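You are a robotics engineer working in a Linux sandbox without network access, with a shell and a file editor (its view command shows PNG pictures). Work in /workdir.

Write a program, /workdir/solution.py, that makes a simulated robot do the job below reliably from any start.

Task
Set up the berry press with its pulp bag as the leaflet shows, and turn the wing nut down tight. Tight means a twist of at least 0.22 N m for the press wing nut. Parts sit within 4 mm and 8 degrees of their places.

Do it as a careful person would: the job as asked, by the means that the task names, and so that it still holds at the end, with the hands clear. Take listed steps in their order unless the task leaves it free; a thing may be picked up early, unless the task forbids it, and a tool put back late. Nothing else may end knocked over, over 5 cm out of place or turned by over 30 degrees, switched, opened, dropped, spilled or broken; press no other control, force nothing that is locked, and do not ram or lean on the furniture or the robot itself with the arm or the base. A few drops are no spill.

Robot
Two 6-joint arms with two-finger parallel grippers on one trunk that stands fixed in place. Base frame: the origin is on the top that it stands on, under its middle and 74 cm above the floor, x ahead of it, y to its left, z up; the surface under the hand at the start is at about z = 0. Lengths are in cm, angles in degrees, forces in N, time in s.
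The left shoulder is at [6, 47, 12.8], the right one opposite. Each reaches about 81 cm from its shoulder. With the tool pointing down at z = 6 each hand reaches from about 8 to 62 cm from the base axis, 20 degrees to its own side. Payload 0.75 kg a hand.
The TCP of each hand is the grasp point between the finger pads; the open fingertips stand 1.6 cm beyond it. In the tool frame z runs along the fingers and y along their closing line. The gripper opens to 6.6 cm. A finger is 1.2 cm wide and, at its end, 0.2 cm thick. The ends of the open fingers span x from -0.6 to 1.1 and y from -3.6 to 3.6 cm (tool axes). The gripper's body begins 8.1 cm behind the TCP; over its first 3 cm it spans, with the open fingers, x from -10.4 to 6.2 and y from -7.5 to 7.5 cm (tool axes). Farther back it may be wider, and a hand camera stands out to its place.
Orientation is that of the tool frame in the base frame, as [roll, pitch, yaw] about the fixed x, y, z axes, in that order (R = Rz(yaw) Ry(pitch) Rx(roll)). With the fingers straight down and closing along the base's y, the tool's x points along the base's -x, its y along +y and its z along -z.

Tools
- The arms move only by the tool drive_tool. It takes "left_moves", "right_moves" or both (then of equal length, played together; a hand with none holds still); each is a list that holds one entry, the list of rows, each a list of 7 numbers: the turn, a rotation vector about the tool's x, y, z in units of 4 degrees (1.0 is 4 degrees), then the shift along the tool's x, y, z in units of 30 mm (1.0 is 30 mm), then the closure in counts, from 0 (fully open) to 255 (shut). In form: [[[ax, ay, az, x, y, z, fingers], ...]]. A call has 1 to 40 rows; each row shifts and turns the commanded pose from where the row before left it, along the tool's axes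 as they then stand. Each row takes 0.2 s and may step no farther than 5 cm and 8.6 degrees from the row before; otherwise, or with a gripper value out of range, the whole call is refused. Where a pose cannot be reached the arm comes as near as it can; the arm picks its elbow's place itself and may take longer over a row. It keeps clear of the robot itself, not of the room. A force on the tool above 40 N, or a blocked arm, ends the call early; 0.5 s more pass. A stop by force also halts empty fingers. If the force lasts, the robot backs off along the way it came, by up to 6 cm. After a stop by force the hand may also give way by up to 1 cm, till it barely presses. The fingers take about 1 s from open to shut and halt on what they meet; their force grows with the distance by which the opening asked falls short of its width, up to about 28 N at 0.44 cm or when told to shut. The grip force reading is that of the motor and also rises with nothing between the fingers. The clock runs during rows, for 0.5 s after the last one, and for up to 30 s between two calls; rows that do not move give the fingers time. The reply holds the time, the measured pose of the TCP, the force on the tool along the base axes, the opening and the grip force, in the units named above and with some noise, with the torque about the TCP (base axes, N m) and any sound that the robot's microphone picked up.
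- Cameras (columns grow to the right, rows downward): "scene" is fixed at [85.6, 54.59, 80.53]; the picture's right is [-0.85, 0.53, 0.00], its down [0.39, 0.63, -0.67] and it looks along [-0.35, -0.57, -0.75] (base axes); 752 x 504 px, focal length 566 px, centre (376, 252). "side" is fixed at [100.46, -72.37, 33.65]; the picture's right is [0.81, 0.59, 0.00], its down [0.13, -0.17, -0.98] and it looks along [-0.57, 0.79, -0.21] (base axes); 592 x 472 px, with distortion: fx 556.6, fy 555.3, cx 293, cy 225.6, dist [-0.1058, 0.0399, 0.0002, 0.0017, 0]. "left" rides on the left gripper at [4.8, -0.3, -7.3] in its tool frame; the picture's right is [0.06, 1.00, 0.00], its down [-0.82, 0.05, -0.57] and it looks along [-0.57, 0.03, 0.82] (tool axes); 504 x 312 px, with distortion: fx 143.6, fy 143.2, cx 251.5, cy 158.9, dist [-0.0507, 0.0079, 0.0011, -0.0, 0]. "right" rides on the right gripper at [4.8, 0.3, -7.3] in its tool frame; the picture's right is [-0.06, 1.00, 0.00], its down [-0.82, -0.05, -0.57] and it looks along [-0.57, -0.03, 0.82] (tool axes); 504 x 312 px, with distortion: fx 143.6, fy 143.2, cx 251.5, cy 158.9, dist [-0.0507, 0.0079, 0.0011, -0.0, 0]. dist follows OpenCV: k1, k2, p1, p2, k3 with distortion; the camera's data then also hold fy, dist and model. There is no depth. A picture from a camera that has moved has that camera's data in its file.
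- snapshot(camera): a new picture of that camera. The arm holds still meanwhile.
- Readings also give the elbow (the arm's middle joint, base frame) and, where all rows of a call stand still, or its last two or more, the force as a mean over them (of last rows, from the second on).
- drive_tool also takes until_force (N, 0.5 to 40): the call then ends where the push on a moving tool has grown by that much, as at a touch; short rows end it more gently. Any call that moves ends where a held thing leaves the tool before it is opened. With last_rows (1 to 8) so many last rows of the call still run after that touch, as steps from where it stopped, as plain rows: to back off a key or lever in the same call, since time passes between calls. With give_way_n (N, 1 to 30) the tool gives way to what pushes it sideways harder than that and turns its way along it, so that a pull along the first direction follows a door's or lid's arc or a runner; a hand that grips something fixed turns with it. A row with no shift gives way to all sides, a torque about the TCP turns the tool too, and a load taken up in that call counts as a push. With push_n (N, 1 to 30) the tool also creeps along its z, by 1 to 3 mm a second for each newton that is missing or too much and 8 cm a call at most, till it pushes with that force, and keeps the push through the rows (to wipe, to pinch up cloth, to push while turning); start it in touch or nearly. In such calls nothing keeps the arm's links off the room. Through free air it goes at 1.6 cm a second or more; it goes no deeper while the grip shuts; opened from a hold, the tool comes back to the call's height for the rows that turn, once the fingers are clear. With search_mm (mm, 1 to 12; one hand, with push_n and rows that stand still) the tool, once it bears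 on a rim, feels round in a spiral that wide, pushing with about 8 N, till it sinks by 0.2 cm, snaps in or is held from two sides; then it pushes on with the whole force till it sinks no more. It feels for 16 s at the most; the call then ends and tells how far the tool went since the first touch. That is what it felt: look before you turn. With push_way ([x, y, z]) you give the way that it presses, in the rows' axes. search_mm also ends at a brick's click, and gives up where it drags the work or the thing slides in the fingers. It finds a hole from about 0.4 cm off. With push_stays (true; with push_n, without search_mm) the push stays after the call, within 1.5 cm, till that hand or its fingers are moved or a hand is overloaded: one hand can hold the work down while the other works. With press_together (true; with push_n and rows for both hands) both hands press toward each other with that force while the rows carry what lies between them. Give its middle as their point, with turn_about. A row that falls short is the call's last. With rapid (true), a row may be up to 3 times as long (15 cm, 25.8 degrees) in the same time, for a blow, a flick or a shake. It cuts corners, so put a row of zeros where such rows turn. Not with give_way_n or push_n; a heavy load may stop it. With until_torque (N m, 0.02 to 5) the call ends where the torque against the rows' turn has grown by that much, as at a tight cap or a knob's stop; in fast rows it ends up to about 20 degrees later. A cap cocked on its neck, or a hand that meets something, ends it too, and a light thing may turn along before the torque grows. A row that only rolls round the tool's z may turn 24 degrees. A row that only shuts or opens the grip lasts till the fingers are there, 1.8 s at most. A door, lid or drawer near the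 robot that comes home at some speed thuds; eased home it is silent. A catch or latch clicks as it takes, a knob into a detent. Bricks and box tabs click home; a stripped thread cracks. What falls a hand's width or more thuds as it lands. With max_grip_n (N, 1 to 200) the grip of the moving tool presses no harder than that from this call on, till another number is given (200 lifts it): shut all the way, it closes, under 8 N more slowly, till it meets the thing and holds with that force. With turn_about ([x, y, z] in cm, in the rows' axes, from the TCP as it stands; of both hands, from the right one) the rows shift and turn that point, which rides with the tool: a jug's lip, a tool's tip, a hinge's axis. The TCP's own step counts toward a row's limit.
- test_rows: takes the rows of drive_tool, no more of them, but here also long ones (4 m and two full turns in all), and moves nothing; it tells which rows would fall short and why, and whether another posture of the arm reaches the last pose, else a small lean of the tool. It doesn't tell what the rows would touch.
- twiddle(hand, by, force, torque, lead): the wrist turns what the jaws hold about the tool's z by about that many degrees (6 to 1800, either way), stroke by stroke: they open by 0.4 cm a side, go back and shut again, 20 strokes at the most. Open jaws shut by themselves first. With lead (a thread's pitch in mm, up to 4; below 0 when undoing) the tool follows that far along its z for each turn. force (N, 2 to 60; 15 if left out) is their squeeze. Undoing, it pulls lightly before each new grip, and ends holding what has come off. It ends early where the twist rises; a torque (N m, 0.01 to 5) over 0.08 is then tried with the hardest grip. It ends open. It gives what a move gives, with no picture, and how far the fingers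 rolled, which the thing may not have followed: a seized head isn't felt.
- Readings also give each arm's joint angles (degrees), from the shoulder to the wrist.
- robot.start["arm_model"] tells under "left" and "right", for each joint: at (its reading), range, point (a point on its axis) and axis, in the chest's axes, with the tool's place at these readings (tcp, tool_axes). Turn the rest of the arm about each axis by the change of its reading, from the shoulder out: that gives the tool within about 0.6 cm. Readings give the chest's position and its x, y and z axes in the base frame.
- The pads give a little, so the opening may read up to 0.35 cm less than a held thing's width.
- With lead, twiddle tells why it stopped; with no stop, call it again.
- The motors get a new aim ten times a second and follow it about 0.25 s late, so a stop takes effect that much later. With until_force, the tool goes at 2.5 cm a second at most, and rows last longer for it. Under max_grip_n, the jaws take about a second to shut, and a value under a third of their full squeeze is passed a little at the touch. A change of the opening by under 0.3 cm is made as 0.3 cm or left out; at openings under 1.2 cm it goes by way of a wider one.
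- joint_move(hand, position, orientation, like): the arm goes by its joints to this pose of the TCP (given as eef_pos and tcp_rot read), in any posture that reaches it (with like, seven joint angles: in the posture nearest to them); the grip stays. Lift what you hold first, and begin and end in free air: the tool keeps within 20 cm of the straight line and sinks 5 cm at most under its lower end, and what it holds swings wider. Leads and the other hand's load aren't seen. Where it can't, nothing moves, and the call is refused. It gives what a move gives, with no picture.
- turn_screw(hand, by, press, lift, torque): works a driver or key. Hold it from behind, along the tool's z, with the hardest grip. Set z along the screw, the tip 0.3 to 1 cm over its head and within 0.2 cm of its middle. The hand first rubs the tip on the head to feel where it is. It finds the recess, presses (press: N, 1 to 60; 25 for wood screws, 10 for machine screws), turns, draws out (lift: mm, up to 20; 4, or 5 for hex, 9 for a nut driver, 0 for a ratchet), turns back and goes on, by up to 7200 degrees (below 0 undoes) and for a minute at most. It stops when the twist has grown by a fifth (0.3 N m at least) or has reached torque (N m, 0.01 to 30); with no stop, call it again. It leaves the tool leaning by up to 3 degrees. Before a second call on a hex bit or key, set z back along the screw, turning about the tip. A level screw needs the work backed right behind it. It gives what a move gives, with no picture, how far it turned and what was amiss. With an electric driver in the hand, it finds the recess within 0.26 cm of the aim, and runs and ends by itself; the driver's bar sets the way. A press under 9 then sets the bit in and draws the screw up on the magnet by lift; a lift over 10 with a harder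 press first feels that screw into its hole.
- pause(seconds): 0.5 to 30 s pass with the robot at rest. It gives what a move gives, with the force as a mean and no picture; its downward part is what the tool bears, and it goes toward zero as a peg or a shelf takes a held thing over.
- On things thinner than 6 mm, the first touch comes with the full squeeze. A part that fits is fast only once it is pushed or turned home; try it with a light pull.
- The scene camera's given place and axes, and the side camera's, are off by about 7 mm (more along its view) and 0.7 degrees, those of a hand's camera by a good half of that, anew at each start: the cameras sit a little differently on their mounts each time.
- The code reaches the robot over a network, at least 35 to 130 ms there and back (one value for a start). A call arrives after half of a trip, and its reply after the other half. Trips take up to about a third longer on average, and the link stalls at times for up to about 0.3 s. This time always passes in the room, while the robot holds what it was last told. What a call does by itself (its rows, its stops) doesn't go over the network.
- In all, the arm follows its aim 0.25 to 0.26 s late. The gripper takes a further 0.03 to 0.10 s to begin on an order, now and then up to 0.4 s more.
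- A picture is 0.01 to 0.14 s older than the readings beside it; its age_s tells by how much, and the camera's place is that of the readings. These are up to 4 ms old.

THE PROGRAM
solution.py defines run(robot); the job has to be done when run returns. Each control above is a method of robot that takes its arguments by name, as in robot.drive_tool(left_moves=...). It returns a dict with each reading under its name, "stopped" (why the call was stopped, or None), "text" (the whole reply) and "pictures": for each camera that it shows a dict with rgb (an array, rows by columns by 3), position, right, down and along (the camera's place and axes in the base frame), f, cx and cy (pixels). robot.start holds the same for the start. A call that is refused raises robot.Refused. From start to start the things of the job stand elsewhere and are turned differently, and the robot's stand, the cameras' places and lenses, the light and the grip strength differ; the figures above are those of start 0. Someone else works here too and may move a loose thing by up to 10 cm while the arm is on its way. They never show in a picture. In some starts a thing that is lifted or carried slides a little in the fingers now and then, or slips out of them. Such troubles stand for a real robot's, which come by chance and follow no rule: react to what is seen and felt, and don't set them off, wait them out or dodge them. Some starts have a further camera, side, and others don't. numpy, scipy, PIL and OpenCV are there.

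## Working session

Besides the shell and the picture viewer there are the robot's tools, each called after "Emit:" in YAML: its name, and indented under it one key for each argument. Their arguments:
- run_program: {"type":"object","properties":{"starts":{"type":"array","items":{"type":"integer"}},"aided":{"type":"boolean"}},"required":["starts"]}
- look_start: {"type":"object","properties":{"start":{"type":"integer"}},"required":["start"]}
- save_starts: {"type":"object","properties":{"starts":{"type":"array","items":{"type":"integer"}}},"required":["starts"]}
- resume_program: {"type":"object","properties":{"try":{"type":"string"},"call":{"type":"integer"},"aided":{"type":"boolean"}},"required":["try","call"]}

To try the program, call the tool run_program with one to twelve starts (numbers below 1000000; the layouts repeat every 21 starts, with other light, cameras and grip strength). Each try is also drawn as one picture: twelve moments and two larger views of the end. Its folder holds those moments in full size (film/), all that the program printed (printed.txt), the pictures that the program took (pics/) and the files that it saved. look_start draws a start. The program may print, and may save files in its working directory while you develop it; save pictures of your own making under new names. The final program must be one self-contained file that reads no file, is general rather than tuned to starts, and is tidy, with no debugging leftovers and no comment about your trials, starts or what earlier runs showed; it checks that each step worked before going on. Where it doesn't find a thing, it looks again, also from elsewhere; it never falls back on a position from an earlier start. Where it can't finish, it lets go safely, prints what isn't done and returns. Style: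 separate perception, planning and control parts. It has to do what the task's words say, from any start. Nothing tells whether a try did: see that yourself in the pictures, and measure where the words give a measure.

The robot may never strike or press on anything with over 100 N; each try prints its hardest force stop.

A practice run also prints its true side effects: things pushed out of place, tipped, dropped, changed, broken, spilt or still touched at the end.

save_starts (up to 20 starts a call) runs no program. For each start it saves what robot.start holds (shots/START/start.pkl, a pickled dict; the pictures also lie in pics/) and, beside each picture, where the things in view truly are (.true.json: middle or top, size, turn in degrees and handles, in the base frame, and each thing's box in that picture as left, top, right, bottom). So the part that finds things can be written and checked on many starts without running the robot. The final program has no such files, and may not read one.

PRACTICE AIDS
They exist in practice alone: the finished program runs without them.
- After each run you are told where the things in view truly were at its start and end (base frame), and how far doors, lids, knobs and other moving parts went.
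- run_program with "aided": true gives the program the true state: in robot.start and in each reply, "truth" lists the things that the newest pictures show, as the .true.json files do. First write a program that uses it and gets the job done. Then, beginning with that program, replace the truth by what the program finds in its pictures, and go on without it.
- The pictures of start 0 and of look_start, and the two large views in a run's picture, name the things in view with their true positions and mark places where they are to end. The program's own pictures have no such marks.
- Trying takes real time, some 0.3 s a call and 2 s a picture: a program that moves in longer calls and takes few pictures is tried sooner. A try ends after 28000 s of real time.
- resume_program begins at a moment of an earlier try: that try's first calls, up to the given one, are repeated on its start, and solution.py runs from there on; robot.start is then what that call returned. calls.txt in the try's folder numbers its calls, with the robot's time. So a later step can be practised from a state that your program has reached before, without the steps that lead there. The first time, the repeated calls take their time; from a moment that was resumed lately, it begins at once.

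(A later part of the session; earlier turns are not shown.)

```bash
cd /workdir && ls && wc -l src/* && cat src/a0_geometry.py src/a1_kit.py
```

```text
build.py
dev.py
ed.py
ex10.py
exlib.py
jq.py
logger.py
mont.py
old
pics
raw.py
runs
shots
show.py
solution.py
src
start0
t1.py
t2.py
t3.py
t4.py
t5.py
t6.py
t7.py
t8.py
tl.py
tmp
tr.py
xlib.py
  280 src/a0_geometry.py
  121 src/a1_kit.py
   69 src/b0_belief.py
  228 src/b1_vision.py
  141 src/b2_search.py
  236 src/b3_world.py
  406 src/c0_planning.py
  141 src/d0_control.py
  271 src/e0_task.py
 1893 total
"""Assemble the berry press and tighten its wing nut.

Geometry    poses, the shapes of the kit, the arms' kinematics
Perception  one Kalman filter for arms, cameras and parts, fed by edges in the pictures
Planning    grips and routes that are in reach and keep clear of everything
Control     servoing of the soft joints, and the guarded moves built on it
Task        the leaflet's steps, each one checked and repeated where needed
"""
import itertools
from collections import Counter, namedtuple
from contextlib import suppress
from dataclasses import dataclass
from functools import lru_cache, partial, reduce

import cv2
import numpy as np
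from scipy.spatial import cKDTree
from scipy.spatial.transform import Rotation

# =============================================================================
# Geometry: poses are 4 x 4 matrices, lengths are cm
# =============================================================================

UP = np.array([0.0, 0.0, 1.0])
DOWN = np.diag([-1.0, 1.0, -1.0])
SAME = np.eye(4)


def rot(axis, degrees):
    c, s = np.cos(np.radians(degrees)), np.sin(np.radians(degrees))
    if axis == "x":
        return np.array([[1, 0, 0], [0, c, -s], [0, s, c]])
    if axis == "y":
        return np.array([[c, 0, s], [0, 1, 0], [-s, 0, c]])
    return np.array([[c, -s, 0], [s, c, 0], [0, 0, 1]])


def pose(position=(0, 0, 0), axes=SAME[:3, :3]):
    T = np.eye(4)
    T[:3, :3], T[:3, 3] = axes, position
    return T


def turn(axis, degrees):
    return pose(axes=rot(axis, degrees))


def flat_pose(x, y, z, yaw=0.0):
    return pose((x, y, z), rot("z", yaw))


def inv(T):
    return pose(-T[:3, :3].T @ T[:3, 3], T[:3, :3].T)


def apply(T, points):
    return np.asarray(points, float) @ T[:3, :3].T + T[:3, 3]


def shifted(T, shift):
    return pose(T[:3, 3] + shift, T[:3, :3])


def exp_rot(vector):
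    return cv2.Rodrigues(np.asarray(vector, float))[0]


def log_rot(axes):
    return Rotation.from_matrix(axes).as_rotvec()


def moved(T, twist):
    """T shifted by twist[:3] and turned about its own origin by twist[3:] (outer axes, rad)."""
    return pose(T[:3, 3] + twist[:3], exp_rot(twist[3:]) @ T[:3, :3])


def twist_between(A, B):
    """The twist that takes pose A to pose B."""
    return np.r_[B[:3, 3] - A[:3, 3], log_rot(B[:3, :3] @ A[:3, :3].T)]


def gap_between(A, B):
    """How far two poses are apart: (cm, degrees)."""
    cosine = (np.sum(A[:3, :3] * B[:3, :3]) - 1) / 2
    return np.linalg.norm(B[:3, 3] - A[:3, 3]), np.degrees(np.arccos(np.clip(cosine, -1, 1)))


def line_between(A, B, step, angle=4.0):
    """Poses on the straight way from A (left out) to B."""
    twist, n = twist_between(A, B), int(np.max(np.divide(gap_between(A, B), (step, angle)))) + 1
    return [moved(A, twist * k / n) for k in range(1, n + 1)]


def swung(T, centre, degrees):
    """T turned about the upright axis through a point."""
    return pose(centre, rot("z", degrees)) @ shifted(T, -np.asarray(centre))


def unit(vectors):
    vectors = np.asarray(vectors, float)
    return vectors / (np.linalg.norm(vectors, axis=-1, keepdims=True) + 1e-12)


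def heading(vector):
    return np.degrees(np.arctan2(vector[1], vector[0]))


def yaw_of(T):
    return heading(T[:3, 0])


def tilt_of(T):
    return np.degrees(np.arccos(np.clip(T[2, 2], -1, 1)))


def wrap(degrees, period=360.0):
    return (degrees + period / 2) % period - period / 2


def lean_axes(towards, lean):
    """Tool axes with the fingers leaning by `lean` from straight down towards a heading."""
    return rot("z", towards) @ rot("y", -lean) @ DOWN


def triangulate(outline):
    """Ear clipping of a simple anticlockwise polygon."""
    def bend(a, b, c):
        return (b[0] - a[0]) * (c[1] - a[1]) - (b[1] - a[1]) * (c[0] - a[0])

    def is_ear(ear):
        a, b, c = (outline[i] for i in ear)
        return bend(a, b, c) > 1e-9 and not any(
            min(bend(a, b, outline[i]), bend(b, c, outline[i]), bend(c, a, outline[i])) > -1e-9
            for i in left if i not in ear)

    left, triangles = list(range(len(outline))), []
    while len(left) > 2:
        triangles.append(next(filter(is_ear, ((left[k - 2], left[k - 1], left[k]) for k in range(len(left))))))
        left.remove(triangles[-1][1])
    return triangles


def outline_distance(outline, u, v):
    """Signed distance of flat points from a polygon."""
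    corners = np.asarray(outline, float)
    su, sv = (np.roll(corners, -1, 0) - corners).T
    du, dv = u[:, None] - corners[:, 0], v[:, None] - corners[:, 1]
    along = np.clip((du * su + dv * sv) / (su * su + sv * sv), 0, 1)
    crossings = (((dv < 0) != (dv < sv)) & ((su * dv > sv * du) == (sv > 0))).sum(1)
    return np.sqrt(((du - along * su) ** 2 + (dv - along * sv) ** 2).min(1)) * (1 - 2 * (crossings % 2))


Solid = namedtuple("Solid", "points faces stuff distance")


def prism(outline, low, high, stuff, place=SAME):
    """An anticlockwise outline in xy, raised from z = low to z = high."""
    def distance(points):
        x, y, z = apply(inv(place), points).T
        side, end = outline_distance(outline, x, y), np.maximum(low - z, z - high)
        return np.hypot(np.maximum(side, 0), np.maximum(end, 0)) + np.minimum(np.maximum(side, end), 0)

    n, caps = len(outline), triangulate(outline)
    faces = [t[::-1] for t in caps] + [tuple(i + n for i in t) for t in caps]
    for i in range(n):
        j = (i + 1) % n
        faces += [(i, j, j + n), (i, j + n, i + n)]
    return Solid(apply(place, [(x, y, z) for z in (low, high) for x, y in outline]), np.array(faces), stuff, distance)


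def box(x0, x1, y0, y1, z0, z1, stuff, place=SAME):
    return prism([(x0, y0), (x1, y0), (x1, y1), (x0, y1)], z0, z1, stuff, place)


def upright_prism(outline, y0, y1, stuff):
    """An anticlockwise outline in xz, reaching from y = y0 to y = y1."""
    return prism(outline, -y1, -y0, stuff, turn("x", 90))


def turned(profile, stuff, sides=24, place=SAME):
    """A solid of revolution about z from a closed anticlockwise (radius, z) profile."""
    def distance(points):
        x, y, z = apply(inv(place), points).T
        return outline_distance(profile, np.hypot(x, y), z)

    angles = np.arange(sides) * 2 * np.pi / sides
    grow = 1 + (np.pi / sides) ** 2 / 3
    corners = [(grow * r * np.cos(a), grow * r * np.sin(a), z) for r, z in profile for a in angles]
    faces = []
    for i, k in itertools.product(range(len(profile)), range(sides)):
        j = (i + 1) % len(profile)
        a, b, c, d = (row * sides + (col % sides if profile[row][0] else 0)
                      for row, col in ((i, k), (i, k + 1), (j, k + 1), (j, k)))
        faces += [t for t in ((a, b, c), (a, c, d)) if len(set(t)) == 3]
    return Solid(apply(place, corners), np.array(faces), stuff, distance)


def tube(inner, outer, low, high, stuff, sides=24, place=SAME):
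    return turned([(inner, low), (outer, low), (outer, high), (inner, high)], stuff, sides, place)


class Mesh:
    """Solids as triangles, with the edges that a picture can show and points spread over the skin."""

    def __init__(self, *solids, smooth=False):
        self.solids = solids
        starts = np.cumsum([0] + [len(s.points) for s in solids])
        self.points = np.vstack([s.points for s in solids])
        self.faces = np.vstack([s.faces + k for s, k in zip(solids, starts)])
        self.stuff = np.concatenate([[s.stuff] * len(s.faces) for s in solids])
        a, b, c = self.points[self.faces].transpose(1, 0, 2)
        spans = np.cross(b - a, c - a)
        self.normals = unit(spans)
        self.offsets = (self.normals * a).sum(1)
        face_of = {(t[k - 1], t[k]): i for i, t in enumerate(self.faces.tolist()) for k in range(3)}
        edges = np.array([(i, j, f, face_of[j, i]) for (i, j), f in face_of.items() if i < j and (j, i) in face_of])
        bend = (self.normals[edges[:, 2]] * self.normals[edges[:, 3]]).sum(1)
        self.edges = edges[bend < 0.9999]
        self.sharp = bend[bend < 0.9999] < (-1 if smooth else 0.78)
        self.centre = (self.points.min(0) + self.points.max(0)) / 2
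        self.half = self.points.max(0) - self.centre
        self.radius = np.linalg.norm(self.points - self.centre, axis=1).max()
        area = np.cumsum(np.linalg.norm(spans, axis=1))
        self.skin_faces = np.searchsorted(area, (np.arange(300) + 0.5) / 300 * area[-1])
        shares = np.random.default_rng(0).dirichlet([1, 1, 1], 300)
        self.skin = (self.points[self.faces[self.skin_faces]] * shares[:, :, None]).sum(1)

    def distance(self, points):
        """Signed distance of points in the mesh's axes; a lower bound for those over 2.5 cm away."""
        result = np.linalg.norm(np.maximum(np.abs(points - self.centre) - self.half, 0), axis=1)
        near = result < 2.5
        if near.any():
            result[near] = np.min([solid.distance(points[near]) for solid in self.solids], 0)
        return result


class Linkage:
    """An arm's kinematics. Joints in degrees: waist, shoulder, elbow, forearm roll, wrist, hand roll."""

    UPPER, FOREARM, HAND = np.array([6.0, 0.0, 30.0]), 30.0, 20.0
    TOOL = pose((HAND, 0, 0), rot("y", 90))
    LOW = np.array([-170, -70, 20, -168, 12, -168])
    HIGH = np.array([170, 66, 165, 168, 122, 168])

    def __init__(self, shoulder):
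        self.shoulder = np.asarray(shoulder, float)

    def links(self, q):
        return [pose(self.shoulder, rot("z", q[0])), turn("y", q[1]), pose(self.UPPER, rot("y", q[2] - 90)),
                pose((self.FOREARM, 0, 0), rot("x", q[3])), turn("y", q[4]), turn("x", q[5]) @ self.TOOL]

    def forward(self, q):
        return reduce(np.matmul, self.links(q))

    def inverse(self, T):
        """Joints for a tool pose or an array of them; beyond reach the arm comes out stretched."""
        x, y, z = np.moveaxis(T[..., :3, 3] - self.HAND * T[..., :3, 2] - self.shoulder, -1, 0)
        upper, crank = np.linalg.norm(self.UPPER), np.arctan2(self.UPPER[0], self.UPPER[2])
        cosine = (x * x + y * y + z * z - upper ** 2 - self.FOREARM ** 2) / (2 * upper * self.FOREARM)
        bend, waist = np.arccos(np.clip(cosine, -1, 1)), np.arctan2(y, x)
        rise = np.arctan2(z, np.hypot(x, y)) + np.arctan2(np.sin(bend), upper / self.FOREARM + np.cos(bend))
        cw, sw, cp, sp = np.cos(waist), np.sin(waist), np.cos(bend - rise), np.sin(bend - rise)
        forearm = np.stack([cw * cp, sw * cp, -sp, -sw, cw, 0 * cw, cw * sp, sw * sp, cp], -1)
        M = forearm.reshape(x.shape + (3, 3)) @ T[..., :3, :3] @ self.TOOL[:3, :3].T
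        return np.degrees(np.stack([waist, np.pi / 2 - crank - rise, bend + crank,
                                    np.arctan2(M[..., 1, 0], -M[..., 2, 0]), np.arccos(np.clip(M[..., 0, 0], -1, 1)),
                                    np.arctan2(M[..., 0, 1], M[..., 0, 2])], -1))

    def jacobian(self, q):
        """The tool's twist for one degree at each joint."""
        return np.column_stack([twist_between(self.forward(q), self.forward(q + step)) for step in np.eye(6)])

    def allows(self, q, margin=0.0):
        return ((q >= self.LOW + margin) & (q <= self.HIGH - margin)).all(-1)

    def strain(self, q):
        """A cost for postures: it grows towards the joints' ends and is infinite close to them."""
        room = np.minimum(q - self.LOW, self.HIGH - q)
        cost = (np.maximum(1 - room / [20, 20, 35, 80, 25, 40], 0) ** 2).sum(-1) + np.abs(q[..., 3]) / 400
        return np.where((room > [2, 3, 8, 6, 3, 6]).all(-1), cost, np.inf)


# =============================================================================
# Geometry: the shapes of the kit and of the hands
# =============================================================================

RED, PINK, WHITE, BLACK, BRASS, BROWN, PINE, STEEL, MAT, PAPER, TABLE = range(11)

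BOARD_TOP = 0.9
PAN_FLOOR, ROD_TOP, ROD_RADIUS = 2.8, 16.8, 0.56
THREAD_TOP, NUT_HOME, PITCH = 16.0, 14.9, 0.175
WIDEST, PINCH = 6.6, np.array([0.2, 0.0, 1.15])


def base_mesh():
    pan = turned([(0, 2.35), (7.88, 2.35), (7.88, 4.0), (7.43, 4.0), (7.43, PAN_FLOOR), (0, PAN_FLOOR)], RED, 48)
    feet = [box(5.8, 7.4, -0.8, 0.8, 0, 2.35, RED, turn("z", yaw)) for yaw in (30, 150, 270)]
    drain = tube(0, 0.24, 0.7, PAN_FLOOR + 0.01, STEEL, 12, turn("z", -16) @ pose((6.75, 0, 0)))
    return Mesh(pan, *feet, drain, tube(0, ROD_RADIUS, PAN_FLOOR, 7.3, RED, 16),
                tube(0, ROD_RADIUS, 7.3, ROD_TOP, STEEL, 16))


def grate_mesh():
    return Mesh(turned([(0.66, 0), (5.25, 0), (5.25, 0.53), (1.2, 0.53), (1.2, 2.55), (0.66, 2.55)], WHITE, 36))


def bag_mesh():
    upper = [(4.93, 3.3), (4.7, 3.75), (4.1, 4.0), (2.1, 4.0), (1.58, 3.75), (1.42, 3.2)]
    return Mesh(turned(upper + [(r, 4 - z) for r, z in upper[::-1]], PINK, 28), smooth=True)


def drum_mesh():
    return Mesh(tube(5.42, 6.14, 0, 6.98, PINE, 40), *(tube(6.14, 6.24, z, z + 0.9, STEEL, 40) for z in (0.75, 5.35)))


def plate_mesh():
    def arc(radius, n):
        edge = np.arcsin(0.06 / radius)
        return [(radius * np.cos(t), radius * np.sin(t)) for t in np.linspace(edge, np.pi - edge, n)]

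    half = [(3.69, 0.98), (3.69, 3.17), (3.12, 3.17), (3.12, 2.58), (1.07, 2.58), (1.07, 3.17)]
    batten = upright_prism(half + [(-x, z) for x, z in half[::-1]], 1.8, 3.39, PINE)
    return Mesh(prism(arc(5.2, 19) + arc(0.75, 7)[::-1], 0, 0.98, BROWN), batten)


def block_mesh():
    return Mesh(box(-0.88, 0.88, -4.49, 4.49, 0, 1.98, BROWN))


def yoke_mesh():
    half = [(3.2, 0.6), (3.2, 0), (3.79, 0), (3.79, 1.28)]
    return Mesh(upright_prism(half + [(-x, z) for x, z in half[::-1]], -1.79, 1.79, BLACK),
                tube(0.68, 1.28, 1.28, 2.48, BLACK))


def ring_mesh():
    return Mesh(tube(0.68, 1.58, 0, 1.0, BRASS))


def nut_mesh():
    wing = [(1.1, 0.3), (2.85, 0.3), (3.27, 0.72), (3.27, 2.55), (2.65, 2.78), (1.1, 1.85)]
    return Mesh(tube(0.65, 1.28, 0, 1.98, RED), upright_prism(wing, -0.38, 0.38, RED),
                upright_prism([(-x, z) for x, z in wing[::-1]], -0.38, 0.38, RED))


def board_mesh():
    return Mesh(box(-34, 34, -26.5, 26.5, -BOARD_TOP, 0, PINE), box(-33.45, 33.45, -25.95, 25.95, -0.5, 0.01, MAT))


def leaflet_mesh():
    sheet = [(-9.6, 0), (-9.5, 0), (5.4, 26.55), (5.3, 26.55)]
    return Mesh(prism(sheet, -21.05, 21.05, PAPER, turn("z", 90) @ turn("x", 90)))


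@dataclass(eq=False)
class Kind:
    name: str
    mesh: Mesh
    period: int           # the turn about z after which it looks the same (0: it is round)
    seats: tuple = ()     # where the leaflet puts it, in the axes of the press's base
    tumbles: tuple = ()   # the ways it can lie on the table other than upright
    squeeze: float = 200  # the greatest grip force that it may get


SIDEWAYS, OVERTURNED = turn("x", 90), turn("x", 180)
BOARD = Kind("board", board_mesh(), 180)
LEAFLET = Kind("leaflet", leaflet_mesh(), 360)
BASE = Kind("base", base_mesh(), 0)
GRATE = Kind("grate", grate_mesh(), 0, (flat_pose(0, 0, PAN_FLOOR),))
BAG = Kind("bag", bag_mesh(), 0, (flat_pose(0, 0, 3.4),), squeeze=12)
DRUM = Kind("drum", drum_mesh(), 0, (flat_pose(0, 0, PAN_FLOOR),))
PLATE = Kind("plate", plate_mesh(), 360, (flat_pose(0, 0, 7.4), flat_pose(0, 0, 7.4, 180)))
BLOCK = Kind("block", block_mesh(), 180, (flat_pose(-2.1, 0, 10), flat_pose(2.1, 0, 10)))
YOKE = Kind("yoke", yoke_mesh(), 180, (flat_pose(0, 0, 11.4),), (SIDEWAYS,))
RING = Kind("ring", ring_mesh(), 0, (flat_pose(0, 0, 13.9),), (SIDEWAYS,))
NUT = Kind("nut", nut_mesh(), 180, tuple(flat_pose(0, 0, THREAD_TOP, yaw) for yaw in range(0, 180, 12)),
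           (SIDEWAYS, turn("y", 15) @ SIDEWAYS, turn("y", -15) @ SIDEWAYS))
STEPS = (GRATE, BAG, DRUM, PLATE, BLOCK, YOKE, RING, NUT)

FINGER_TIP = np.array([(-0.21, -0.02, 1.6), (0.81, -0.02, 1.6), (0.81, 0.01, 1.6), (-0.21, 0.01, 1.6)])
FINGER_ROOT = np.array([(-2.79, 0.69, -5.5), (1.83, 0.7, -4.3), (1.83, 3.08, -4.3), (-2.79, 3.38, -5.5)])


def finger_meshes(side):
    """A finger's wedge and its knuckle in the tool's axes, the tip's inner face at y = 0."""
    wedge = Solid(np.vstack([FINGER_TIP, FINGER_ROOT]), box(0, 1, 0, 1, 0, 1, BLACK).faces[:, ::-1], BLACK, None)
    knuckle = [tube(0, 1.1, 0.55, 2.7, BLACK, 12, pose((1.65, 0, -4.75), rot("x", -90))),
               box(-2.6, 1.9, 0.55, 3.0, -8.1, -4.3, BLACK)]
    return [Mesh(*(s._replace(points=s.points * [1, side, 1], faces=s.faces[:, ::side]) for s in solids), smooth=True)
            for solids in ([wedge], knuckle)]


FINGERS = {side: finger_meshes(side) for side in (1, -1)}
PAD = Mesh(box(-0.6, 0.8, 0, 0.2, 0.6, 1.6, BLACK))
PALM = Mesh(box(-3.1, 3.1, -7.5, 7.5, -10.2, -8.1, BLACK), box(-10.6, -3.8, -2.3, 2.3, -14, -9.3, BLACK),
            box(-3.8, 2.3, -2.5, 2.5, -22, -10.2, BLACK))
LENS = Mesh(box(3, 6.2, -1.2, 1.2, -9.5, -7.3, BLACK))
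WRISTS = {side: Mesh(box(-10.8, 1.5, -2.5, 2.5, -1.9, 1.9, BLACK), box(-9.6, -4.8, *motor, -1.9, 1.9, BLACK))
          for side, motor in (("left", (-4.7, 0)), ("right", (0, 4.7)))}
FOREARM = Mesh(box(-2, 5, -4.8, 4.8, -1.9, 1.9, BLACK), box(5, 19.2, -2, 2, -1.1, 1.1, BLACK))
UPPER_ARM = Mesh(box(-3, 3, -3.5, 3.5, -3, 33, BLACK))
```

```bash
cd /workdir && cat src/b0_belief.py src/b1_vision.py
```

```text
# =============================================================================
# Perception: the Kalman filter
# =============================================================================

def spread(shift=0.0, angle=0.0):
    """Covariance of a twist from its standard deviations (cm and degrees, one each or one an axis)."""
    return np.diag(np.r_[np.broadcast_to(shift, 3), np.radians(np.broadcast_to(angle, 3))] ** 2)


class Unknown:
    """A pose that is being estimated. A chain is a list of these and of plain poses, to be multiplied."""

    def __init__(self, T, slot):
        self.T, self.slot = T, slot


def pose_of(chain):
    return reduce(np.matmul, [link.T if isinstance(link, Unknown) else link for link in chain])


class Belief:
    """All unknown poses and their joint covariance."""

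    def __init__(self):
        self.unknowns, self.P = [], np.zeros((0, 0))

    def add(self, T, covariance):
        unknown = Unknown(T, slice(len(self.P), len(self.P) + 6))
        self.unknowns.append(unknown)
        self.P = np.pad(self.P, (0, 6))
        self.loosen(unknown, covariance)
        return unknown

    def loosen(self, unknown, covariance, keep=1.0):
        self.P[unknown.slot] *= keep
        self.P[:, unknown.slot] *= keep
        self.P[unknown.slot, unknown.slot] += covariance

    def reset(self, unknown, T, covariance):
        unknown.T = T
        self.loosen(unknown, covariance, keep=0.0)

    def fade(self, unknown, covariance, keep):
        """Forget a part of a small correction that holds only where it was learned."""
        unknown.T = moved(SAME, keep * twist_between(SAME, unknown.T))
        self.loosen(unknown, (1 - keep ** 2) * covariance, keep)

    def saved(self):
        return [unknown.T for unknown in self.unknowns], self.P.copy()

    def restore(self, state):
        for unknown, T in zip(self.unknowns, state[0]):
            unknown.T = T
        self.P = state[1].copy()

    def sensitivity(self, chain):
        """How the end of a chain moves (a twist about the base's origin) with each unknown."""
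        A, outer = np.zeros((6, len(self.P))), SAME
        for link in chain:
            inner = outer @ pose_of([link])
            if isinstance(link, Unknown):
                x, y, z = inner[:3, 3]
                block = A[:, link.slot]
                block[:3, :3] = block[3:, 3:] = outer[:3, :3]
                block[:3, 3:] = np.array([[0, -z, y], [z, 0, -x], [-y, x, 0]]) @ outer[:3, :3]
            outer = inner
        return A


# =============================================================================
# Perception: pictures, colours and edges
# =============================================================================

# For each stuff, against the board's colour: the ends of its range in (log R/G, log G/B), the
# scatter about that range, and its least and greatest log brightness.
TINTS = np.array([(0.27, 0.02, 0.90, 0.06, 0.040, -9, 9),      # RED
                  (0.15, -0.05, 0.52, -0.18, 0.035, -9, 9),    # PINK
                  (0.01, 0.01, 0.04, 0.05, 0.030, 0.15, 9),    # WHITE
                  (0.01, 0.00, 0.03, 0.01, 0.030, -9, -0.55),  # BLACK
                  (0.10, 0.27, 0.26, 0.58, 0.035, -9, 9),      # BRASS
                  (0.16, 0.14, 0.27, 0.28, 0.025, -9, -0.1),   # BROWN
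                  (0.12, 0.14, 0.24, 0.29, 0.025, -9, 9),      # PINE
                  (0.03, 0.02, 0.15, 0.06, 0.040, -9, 9),      # STEEL
                  (-0.01, -0.01, 0.00, 0.00, 0.018, -9, 0.12),  # MAT
                  (0.03, 0.04, 0.06, 0.06, 0.018, -9, 9),      # PAPER
                  (0.09, 0.14, 0.13, 0.21, 0.018, -0.4, 9)],   # TABLE
                 np.float32)
GLARE = 0.2


def likeness(tints, stuff, leniency=1.0, shade=0.0):
    """From 0 to 1: how well colours (brightness and two hues, against the board's) suit a stuff."""
    a0, b0, a1, b1, scatter, darkest, brightest = np.moveaxis(TINTS[stuff], -1, 0)
    light, a, b = tints[..., 0], tints[..., 1] - a0, tints[..., 2] - b0
    da, db = a1 - a0, b1 - b0
    along = np.clip((a * da + b * db) / (da * da + db * db), 0, 1)
    off_hue = ((a - along * da) ** 2 + (b - along * db) ** 2) / (scatter * leniency) ** 2
    off_light = np.maximum(np.maximum(darkest - shade - light, light - brightest), 0) / (0.1 * leniency ** 2)
    return np.maximum(np.exp(-0.5 * (off_hue + off_light ** 2)), (light > GLARE) & (stuff == BRASS))


class Placed:
    """Something whose pose is the product of a chain."""

    def __init__(self, chain):
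        self.chain, self.T = chain, pose_of(chain)


class Body(Placed):
    """A mesh in a picture. One that isn't traced only hides what is behind it."""

    def __init__(self, mesh, chain, traced=True, owner=None):
        super().__init__(chain)
        self.mesh, self.traced, self.owner = mesh, traced, owner


def camera_pose(picture):
    """The camera's given place; its axes are right, down and along."""
    u, _, vt = np.linalg.svd(np.column_stack([picture[axis] for axis in ("right", "down", "along")]))
    return pose(picture["position"], u @ vt)


class View(Placed):
    """One picture with its lens."""

    def __init__(self, picture, chain):
        super().__init__(chain)
        self.rgb = np.asarray(picture["rgb"], np.float32)
        self.focal = np.array([picture["f"], picture.get("fy", picture["f"])])
        self.middle = np.array([picture["cx"], picture["cy"]]) - (0 if "dist" in picture else 0.5)
        self.dist = np.array(picture.get("dist", np.zeros(5)), float)
        self.size = np.array(self.rgb.shape[1::-1])
        r, g, b = cv2.split(np.sqrt(self.rgb + 8))
        self.channels = cv2.merge([(r + 2 * g + b) / 4, 1.2 * (r - g), 0.9 * ((r + g) / 2 - b)])
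        r, g, b = cv2.split(np.log(cv2.GaussianBlur(self.rgb, (0, 0), 0.6) + 6))
        self.tints = cv2.merge([(r + g + b) / 3, r - g, g - b])

    def pixels(self, points):
        """Pixels of base frame points; those behind the camera land far outside the picture."""
        local = (points - self.T[:3, 3]) @ self.T[:3, :3]
        depth = np.maximum(local[..., 2], 1e-2)
        x, y = np.clip(local[..., 0] / depth, -6, 6), np.clip(local[..., 1] / depth, -6, 6)
        x = np.where(local[..., 2] > 0.5, x, 6)
        k1, k2, p1, p2, k3 = self.dist
        r2 = x * x + y * y
        gain = 1 + r2 * (k1 + r2 * (k2 + r2 * k3))
        bent = np.stack([x * gain + 2 * p1 * x * y + p2 * (r2 + 2 * x * x),
                         y * gain + p1 * (r2 + 2 * y * y) + 2 * p2 * x * y], -1)
        return bent * self.focal + self.middle

    def inside(self, pixels, margin=3):
        return ((pixels >= margin) & (pixels <= self.size - 1 - margin)).all(-1)

    def commonest_tint(self, points):
        """The well lit colour that most of these points have, or None if too few show it."""
        pixels = self.pixels(points)
        tints = look_up(self.tints, pixels[None])[0][self.inside(pixels)]
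        tints = tints[(np.abs(tints[:, 1:]) < 0.12).all(1) & (tints[:, 0] < np.log(252))]
        if len(tints) < 25:
            return None
        alike = np.linalg.norm(tints[:, None, 1:] - tints[None, :, 1:], axis=2) < 0.015
        tints = tints[alike[alike.sum(1).argmax()]]
        return np.r_[np.percentile(tints[:, 0], 75), np.median(tints[:, 1:], 0)].astype(np.float32)


def look_up(image, pixels):
    """Bilinear samples of an image at an (n, m, 2) array of pixels."""
    return cv2.remap(image, pixels.astype(np.float32), None, cv2.INTER_LINEAR, borderMode=cv2.BORDER_REPLICATE)


def hidden(eye, points, bodies, slack=0.12):
    """Which points lie behind a body, seen from eye."""
    result = np.zeros(len(points), bool)
    rays = points - eye
    lengths = np.linalg.norm(rays, axis=1)
    ends = rays * (1 - slack / lengths[:, None])
    for body in bodies:
        mesh, axes = body.mesh, body.T[:3, :3]
        middle = apply(body.T, mesh.centre) - eye
        nearest = np.clip(rays @ middle / lengths ** 2, 0, 1)[:, None] * rays - middle
        near = np.flatnonzero(((nearest ** 2).sum(1) < mesh.radius ** 2) & ~result)
        if len(near):
            local_eye = (eye - body.T[:3, 3]) @ axes
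            facing = mesh.normals @ local_eye - mesh.offsets > 1e-3
            corners = mesh.points[mesh.faces[facing]] - local_eye
            solver = np.linalg.inv(corners.transpose(0, 2, 1)).astype(np.float32)
            local = (ends[near] @ axes).astype(np.float32)
            a, b, c = (local @ solver[:, k].T for k in range(3))
            result[near] = ((np.minimum(np.minimum(a, b), c) > 0) & (a + b + c > 1)).any(1)
    return result


class Outline:
    """Points on the edges of one body that one view shows, and what the picture has there."""

    def __init__(self, view, body, bodies, spacing=2.0, most=320):
        self.view, self.body = view, body
        mesh, eye = body.mesh, view.T[:3, 3]
        facing = mesh.normals @ apply(inv(body.T), eye) > mesh.offsets
        one, other = facing[mesh.edges[:, 2]], facing[mesh.edges[:, 3]]
        drawn = (one != other) | (mesh.sharp & one)
        edges = np.where(one[:, None], mesh.edges, mesh.edges[:, [1, 0, 3, 2]])[drawn]
        starts, ends = mesh.points[edges[:, 0]], mesh.points[edges[:, 1]]
        a, b = (unit(apply(body.T, p) - eye) for p in (starts, ends))
        total = np.r_[0, np.cumsum(np.linalg.norm(a - b, axis=1) * view.focal[0])]
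        step = max(spacing, total[-1] / most)
        marks = np.arange(step / 2, total[-1], step)
        k = np.searchsorted(total, marks) - 1
        local = starts[k] + ((marks - total[k]) / np.diff(total)[k])[:, None] * (ends - starts)[k]
        points = apply(body.T, local)
        pixels = view.pixels(points)
        tangents = unit(view.pixels(points + 0.02 * unit(ends - starts)[k] @ body.T[:3, :3].T) - pixels)
        keep = view.inside(pixels)
        keep[keep] = ~hidden(eye, points[keep], bodies)
        self.local, self.pixels, self.tangents = local[keep], pixels[keep], tangents[keep]
        self.rim, self.stuff = (one != other)[drawn][k[keep]], mesh.stuff[edges[k[keep], 2]]
        self.outward = self.tangents[:, ::-1] * [-1, 1]
        self.offsets = self.strengths = self.slopes = None

    def scan(self, reach):
        """Look across each edge point for steps in the picture that have the right colour inside."""
        points = apply(self.body.T, self.local)
        self.pixels = self.view.pixels(points)
        nudged = self.view.pixels(points[:, None] + 0.01 * np.eye(3)) - self.pixels[:, None]
        self.slopes = (nudged * self.outward[:, None]).sum(2) / 0.01
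        offsets = np.arange(-reach - 1, reach + 1.01, 0.5)
        line = self.pixels[:, None] + offsets[:, None] * self.outward[:, None]
        colours = sum(look_up(self.view.channels, line + side * self.tangents[:, None]) for side in (-1, 0, 1)) / 3
        slope = np.linalg.norm(colours[:, 2:] - colours[:, :-2], axis=2)
        before, peak, after = slope[:, :-2], slope[:, 1:-1], slope[:, 2:]
        is_step = (peak >= before) & (peak > after)
        inner = look_up(self.view.tints, line[:, 2:-2] - 1.6 * self.outward[:, None])
        suits = 0.1 + 0.9 * likeness(inner, self.stuff[:, None], 2.2, shade=1.2)
        self.offsets = offsets[2:-2] + 0.25 * (before - after) / np.minimum(before - 2 * peak + after, -1e-6) * is_step
        self.strengths = is_step * suits * peak ** 2 / (peak ** 2 + 0.4 ** 2)

    def votes(self, blur):
        """The edge points, how far outside each one the steps lie (pixels), and how much each step counts."""
        points = apply(self.body.T, self.local)
        gaps = self.offsets - ((self.view.pixels(points) - self.pixels) * self.outward).sum(1)[:, None]
        return points, gaps, self.strengths * np.exp(-0.5 * (gaps / blur) ** 2)

    def equations(self, blur):
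        """Normal equations for the body's twist against the view; errors common to all points are allowed for."""
        points, gaps, votes = self.votes(blur)
        total = votes.sum(1)
        gaps, weights = (votes * gaps).sum(1) / (total + 1e-9), total / (total + 0.25)
        J = np.column_stack([self.slopes, np.cross(points, self.slopes), self.rim, self.outward, gaps])
        M = J.T @ (J * weights[:, None]) / (0.8 + 0.5 * blur ** 2)
        common = M[6:9, 6:9] + np.diag(1 / np.square([0.3, 0.15, 0.15]))
        M -= M[:, 6:9] @ np.linalg.solve(common, M[6:9])
        return M[:6, :6], M[:6, 9]

    def support(self):
        """For each point, from 0 to 1: whether the picture has an edge right there."""
        return self.votes(1.0)[2].max(1)


def refresh(placed):
    for item in placed:
        item.T = pose_of(item.chain)


def trace(views, bodies):
    outlines = [Outline(view, body, bodies) for view in views for body in bodies if body.traced]
    return [outline for outline in outlines if len(outline.local) > 4]


def fit(belief, views, bodies, blurs):
    """An iterated Kalman update that draws the bodies' edges onto those in the views, coarse to fine."""
    before, change, outlines = belief.saved()[0], np.zeros(len(belief.P)), []
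    refresh(views + bodies)
    for level, blur in enumerate(blurs):
        if level % 2 == 0:
            outlines = trace(views, bodies)
        if not outlines:
            return outlines
        reach = {id(item): belief.sensitivity(item.chain) for o in outlines for item in (o.body, o.view)}
        A = np.vstack([reach[id(o.body)] - reach[id(o.view)] for o in outlines])
        PA = belief.P @ A.T
        APA, H, g = A @ PA, np.zeros((len(A), len(A))), np.zeros(len(A))
        for outline in outlines:
            outline.scan(np.ceil(2.5 * blur))
        for _ in range(3):
            for k, outline in enumerate(outlines):
                rows = slice(6 * k, 6 * k + 6)
                H[rows, rows], g[rows] = outline.equations(blur)
            gain = PA @ np.linalg.inv(np.eye(len(A)) + H @ APA)
            change += 1.3 * (gain @ (g + H @ (A @ change)) - change)
            for unknown, T in zip(belief.unknowns, before):
                unknown.T = moved(T, change[unknown.slot])
            refresh(views + bodies)
    P = belief.P - gain @ H @ PA.T
    belief.P = (P + P.T) / 2
    return outlines
```

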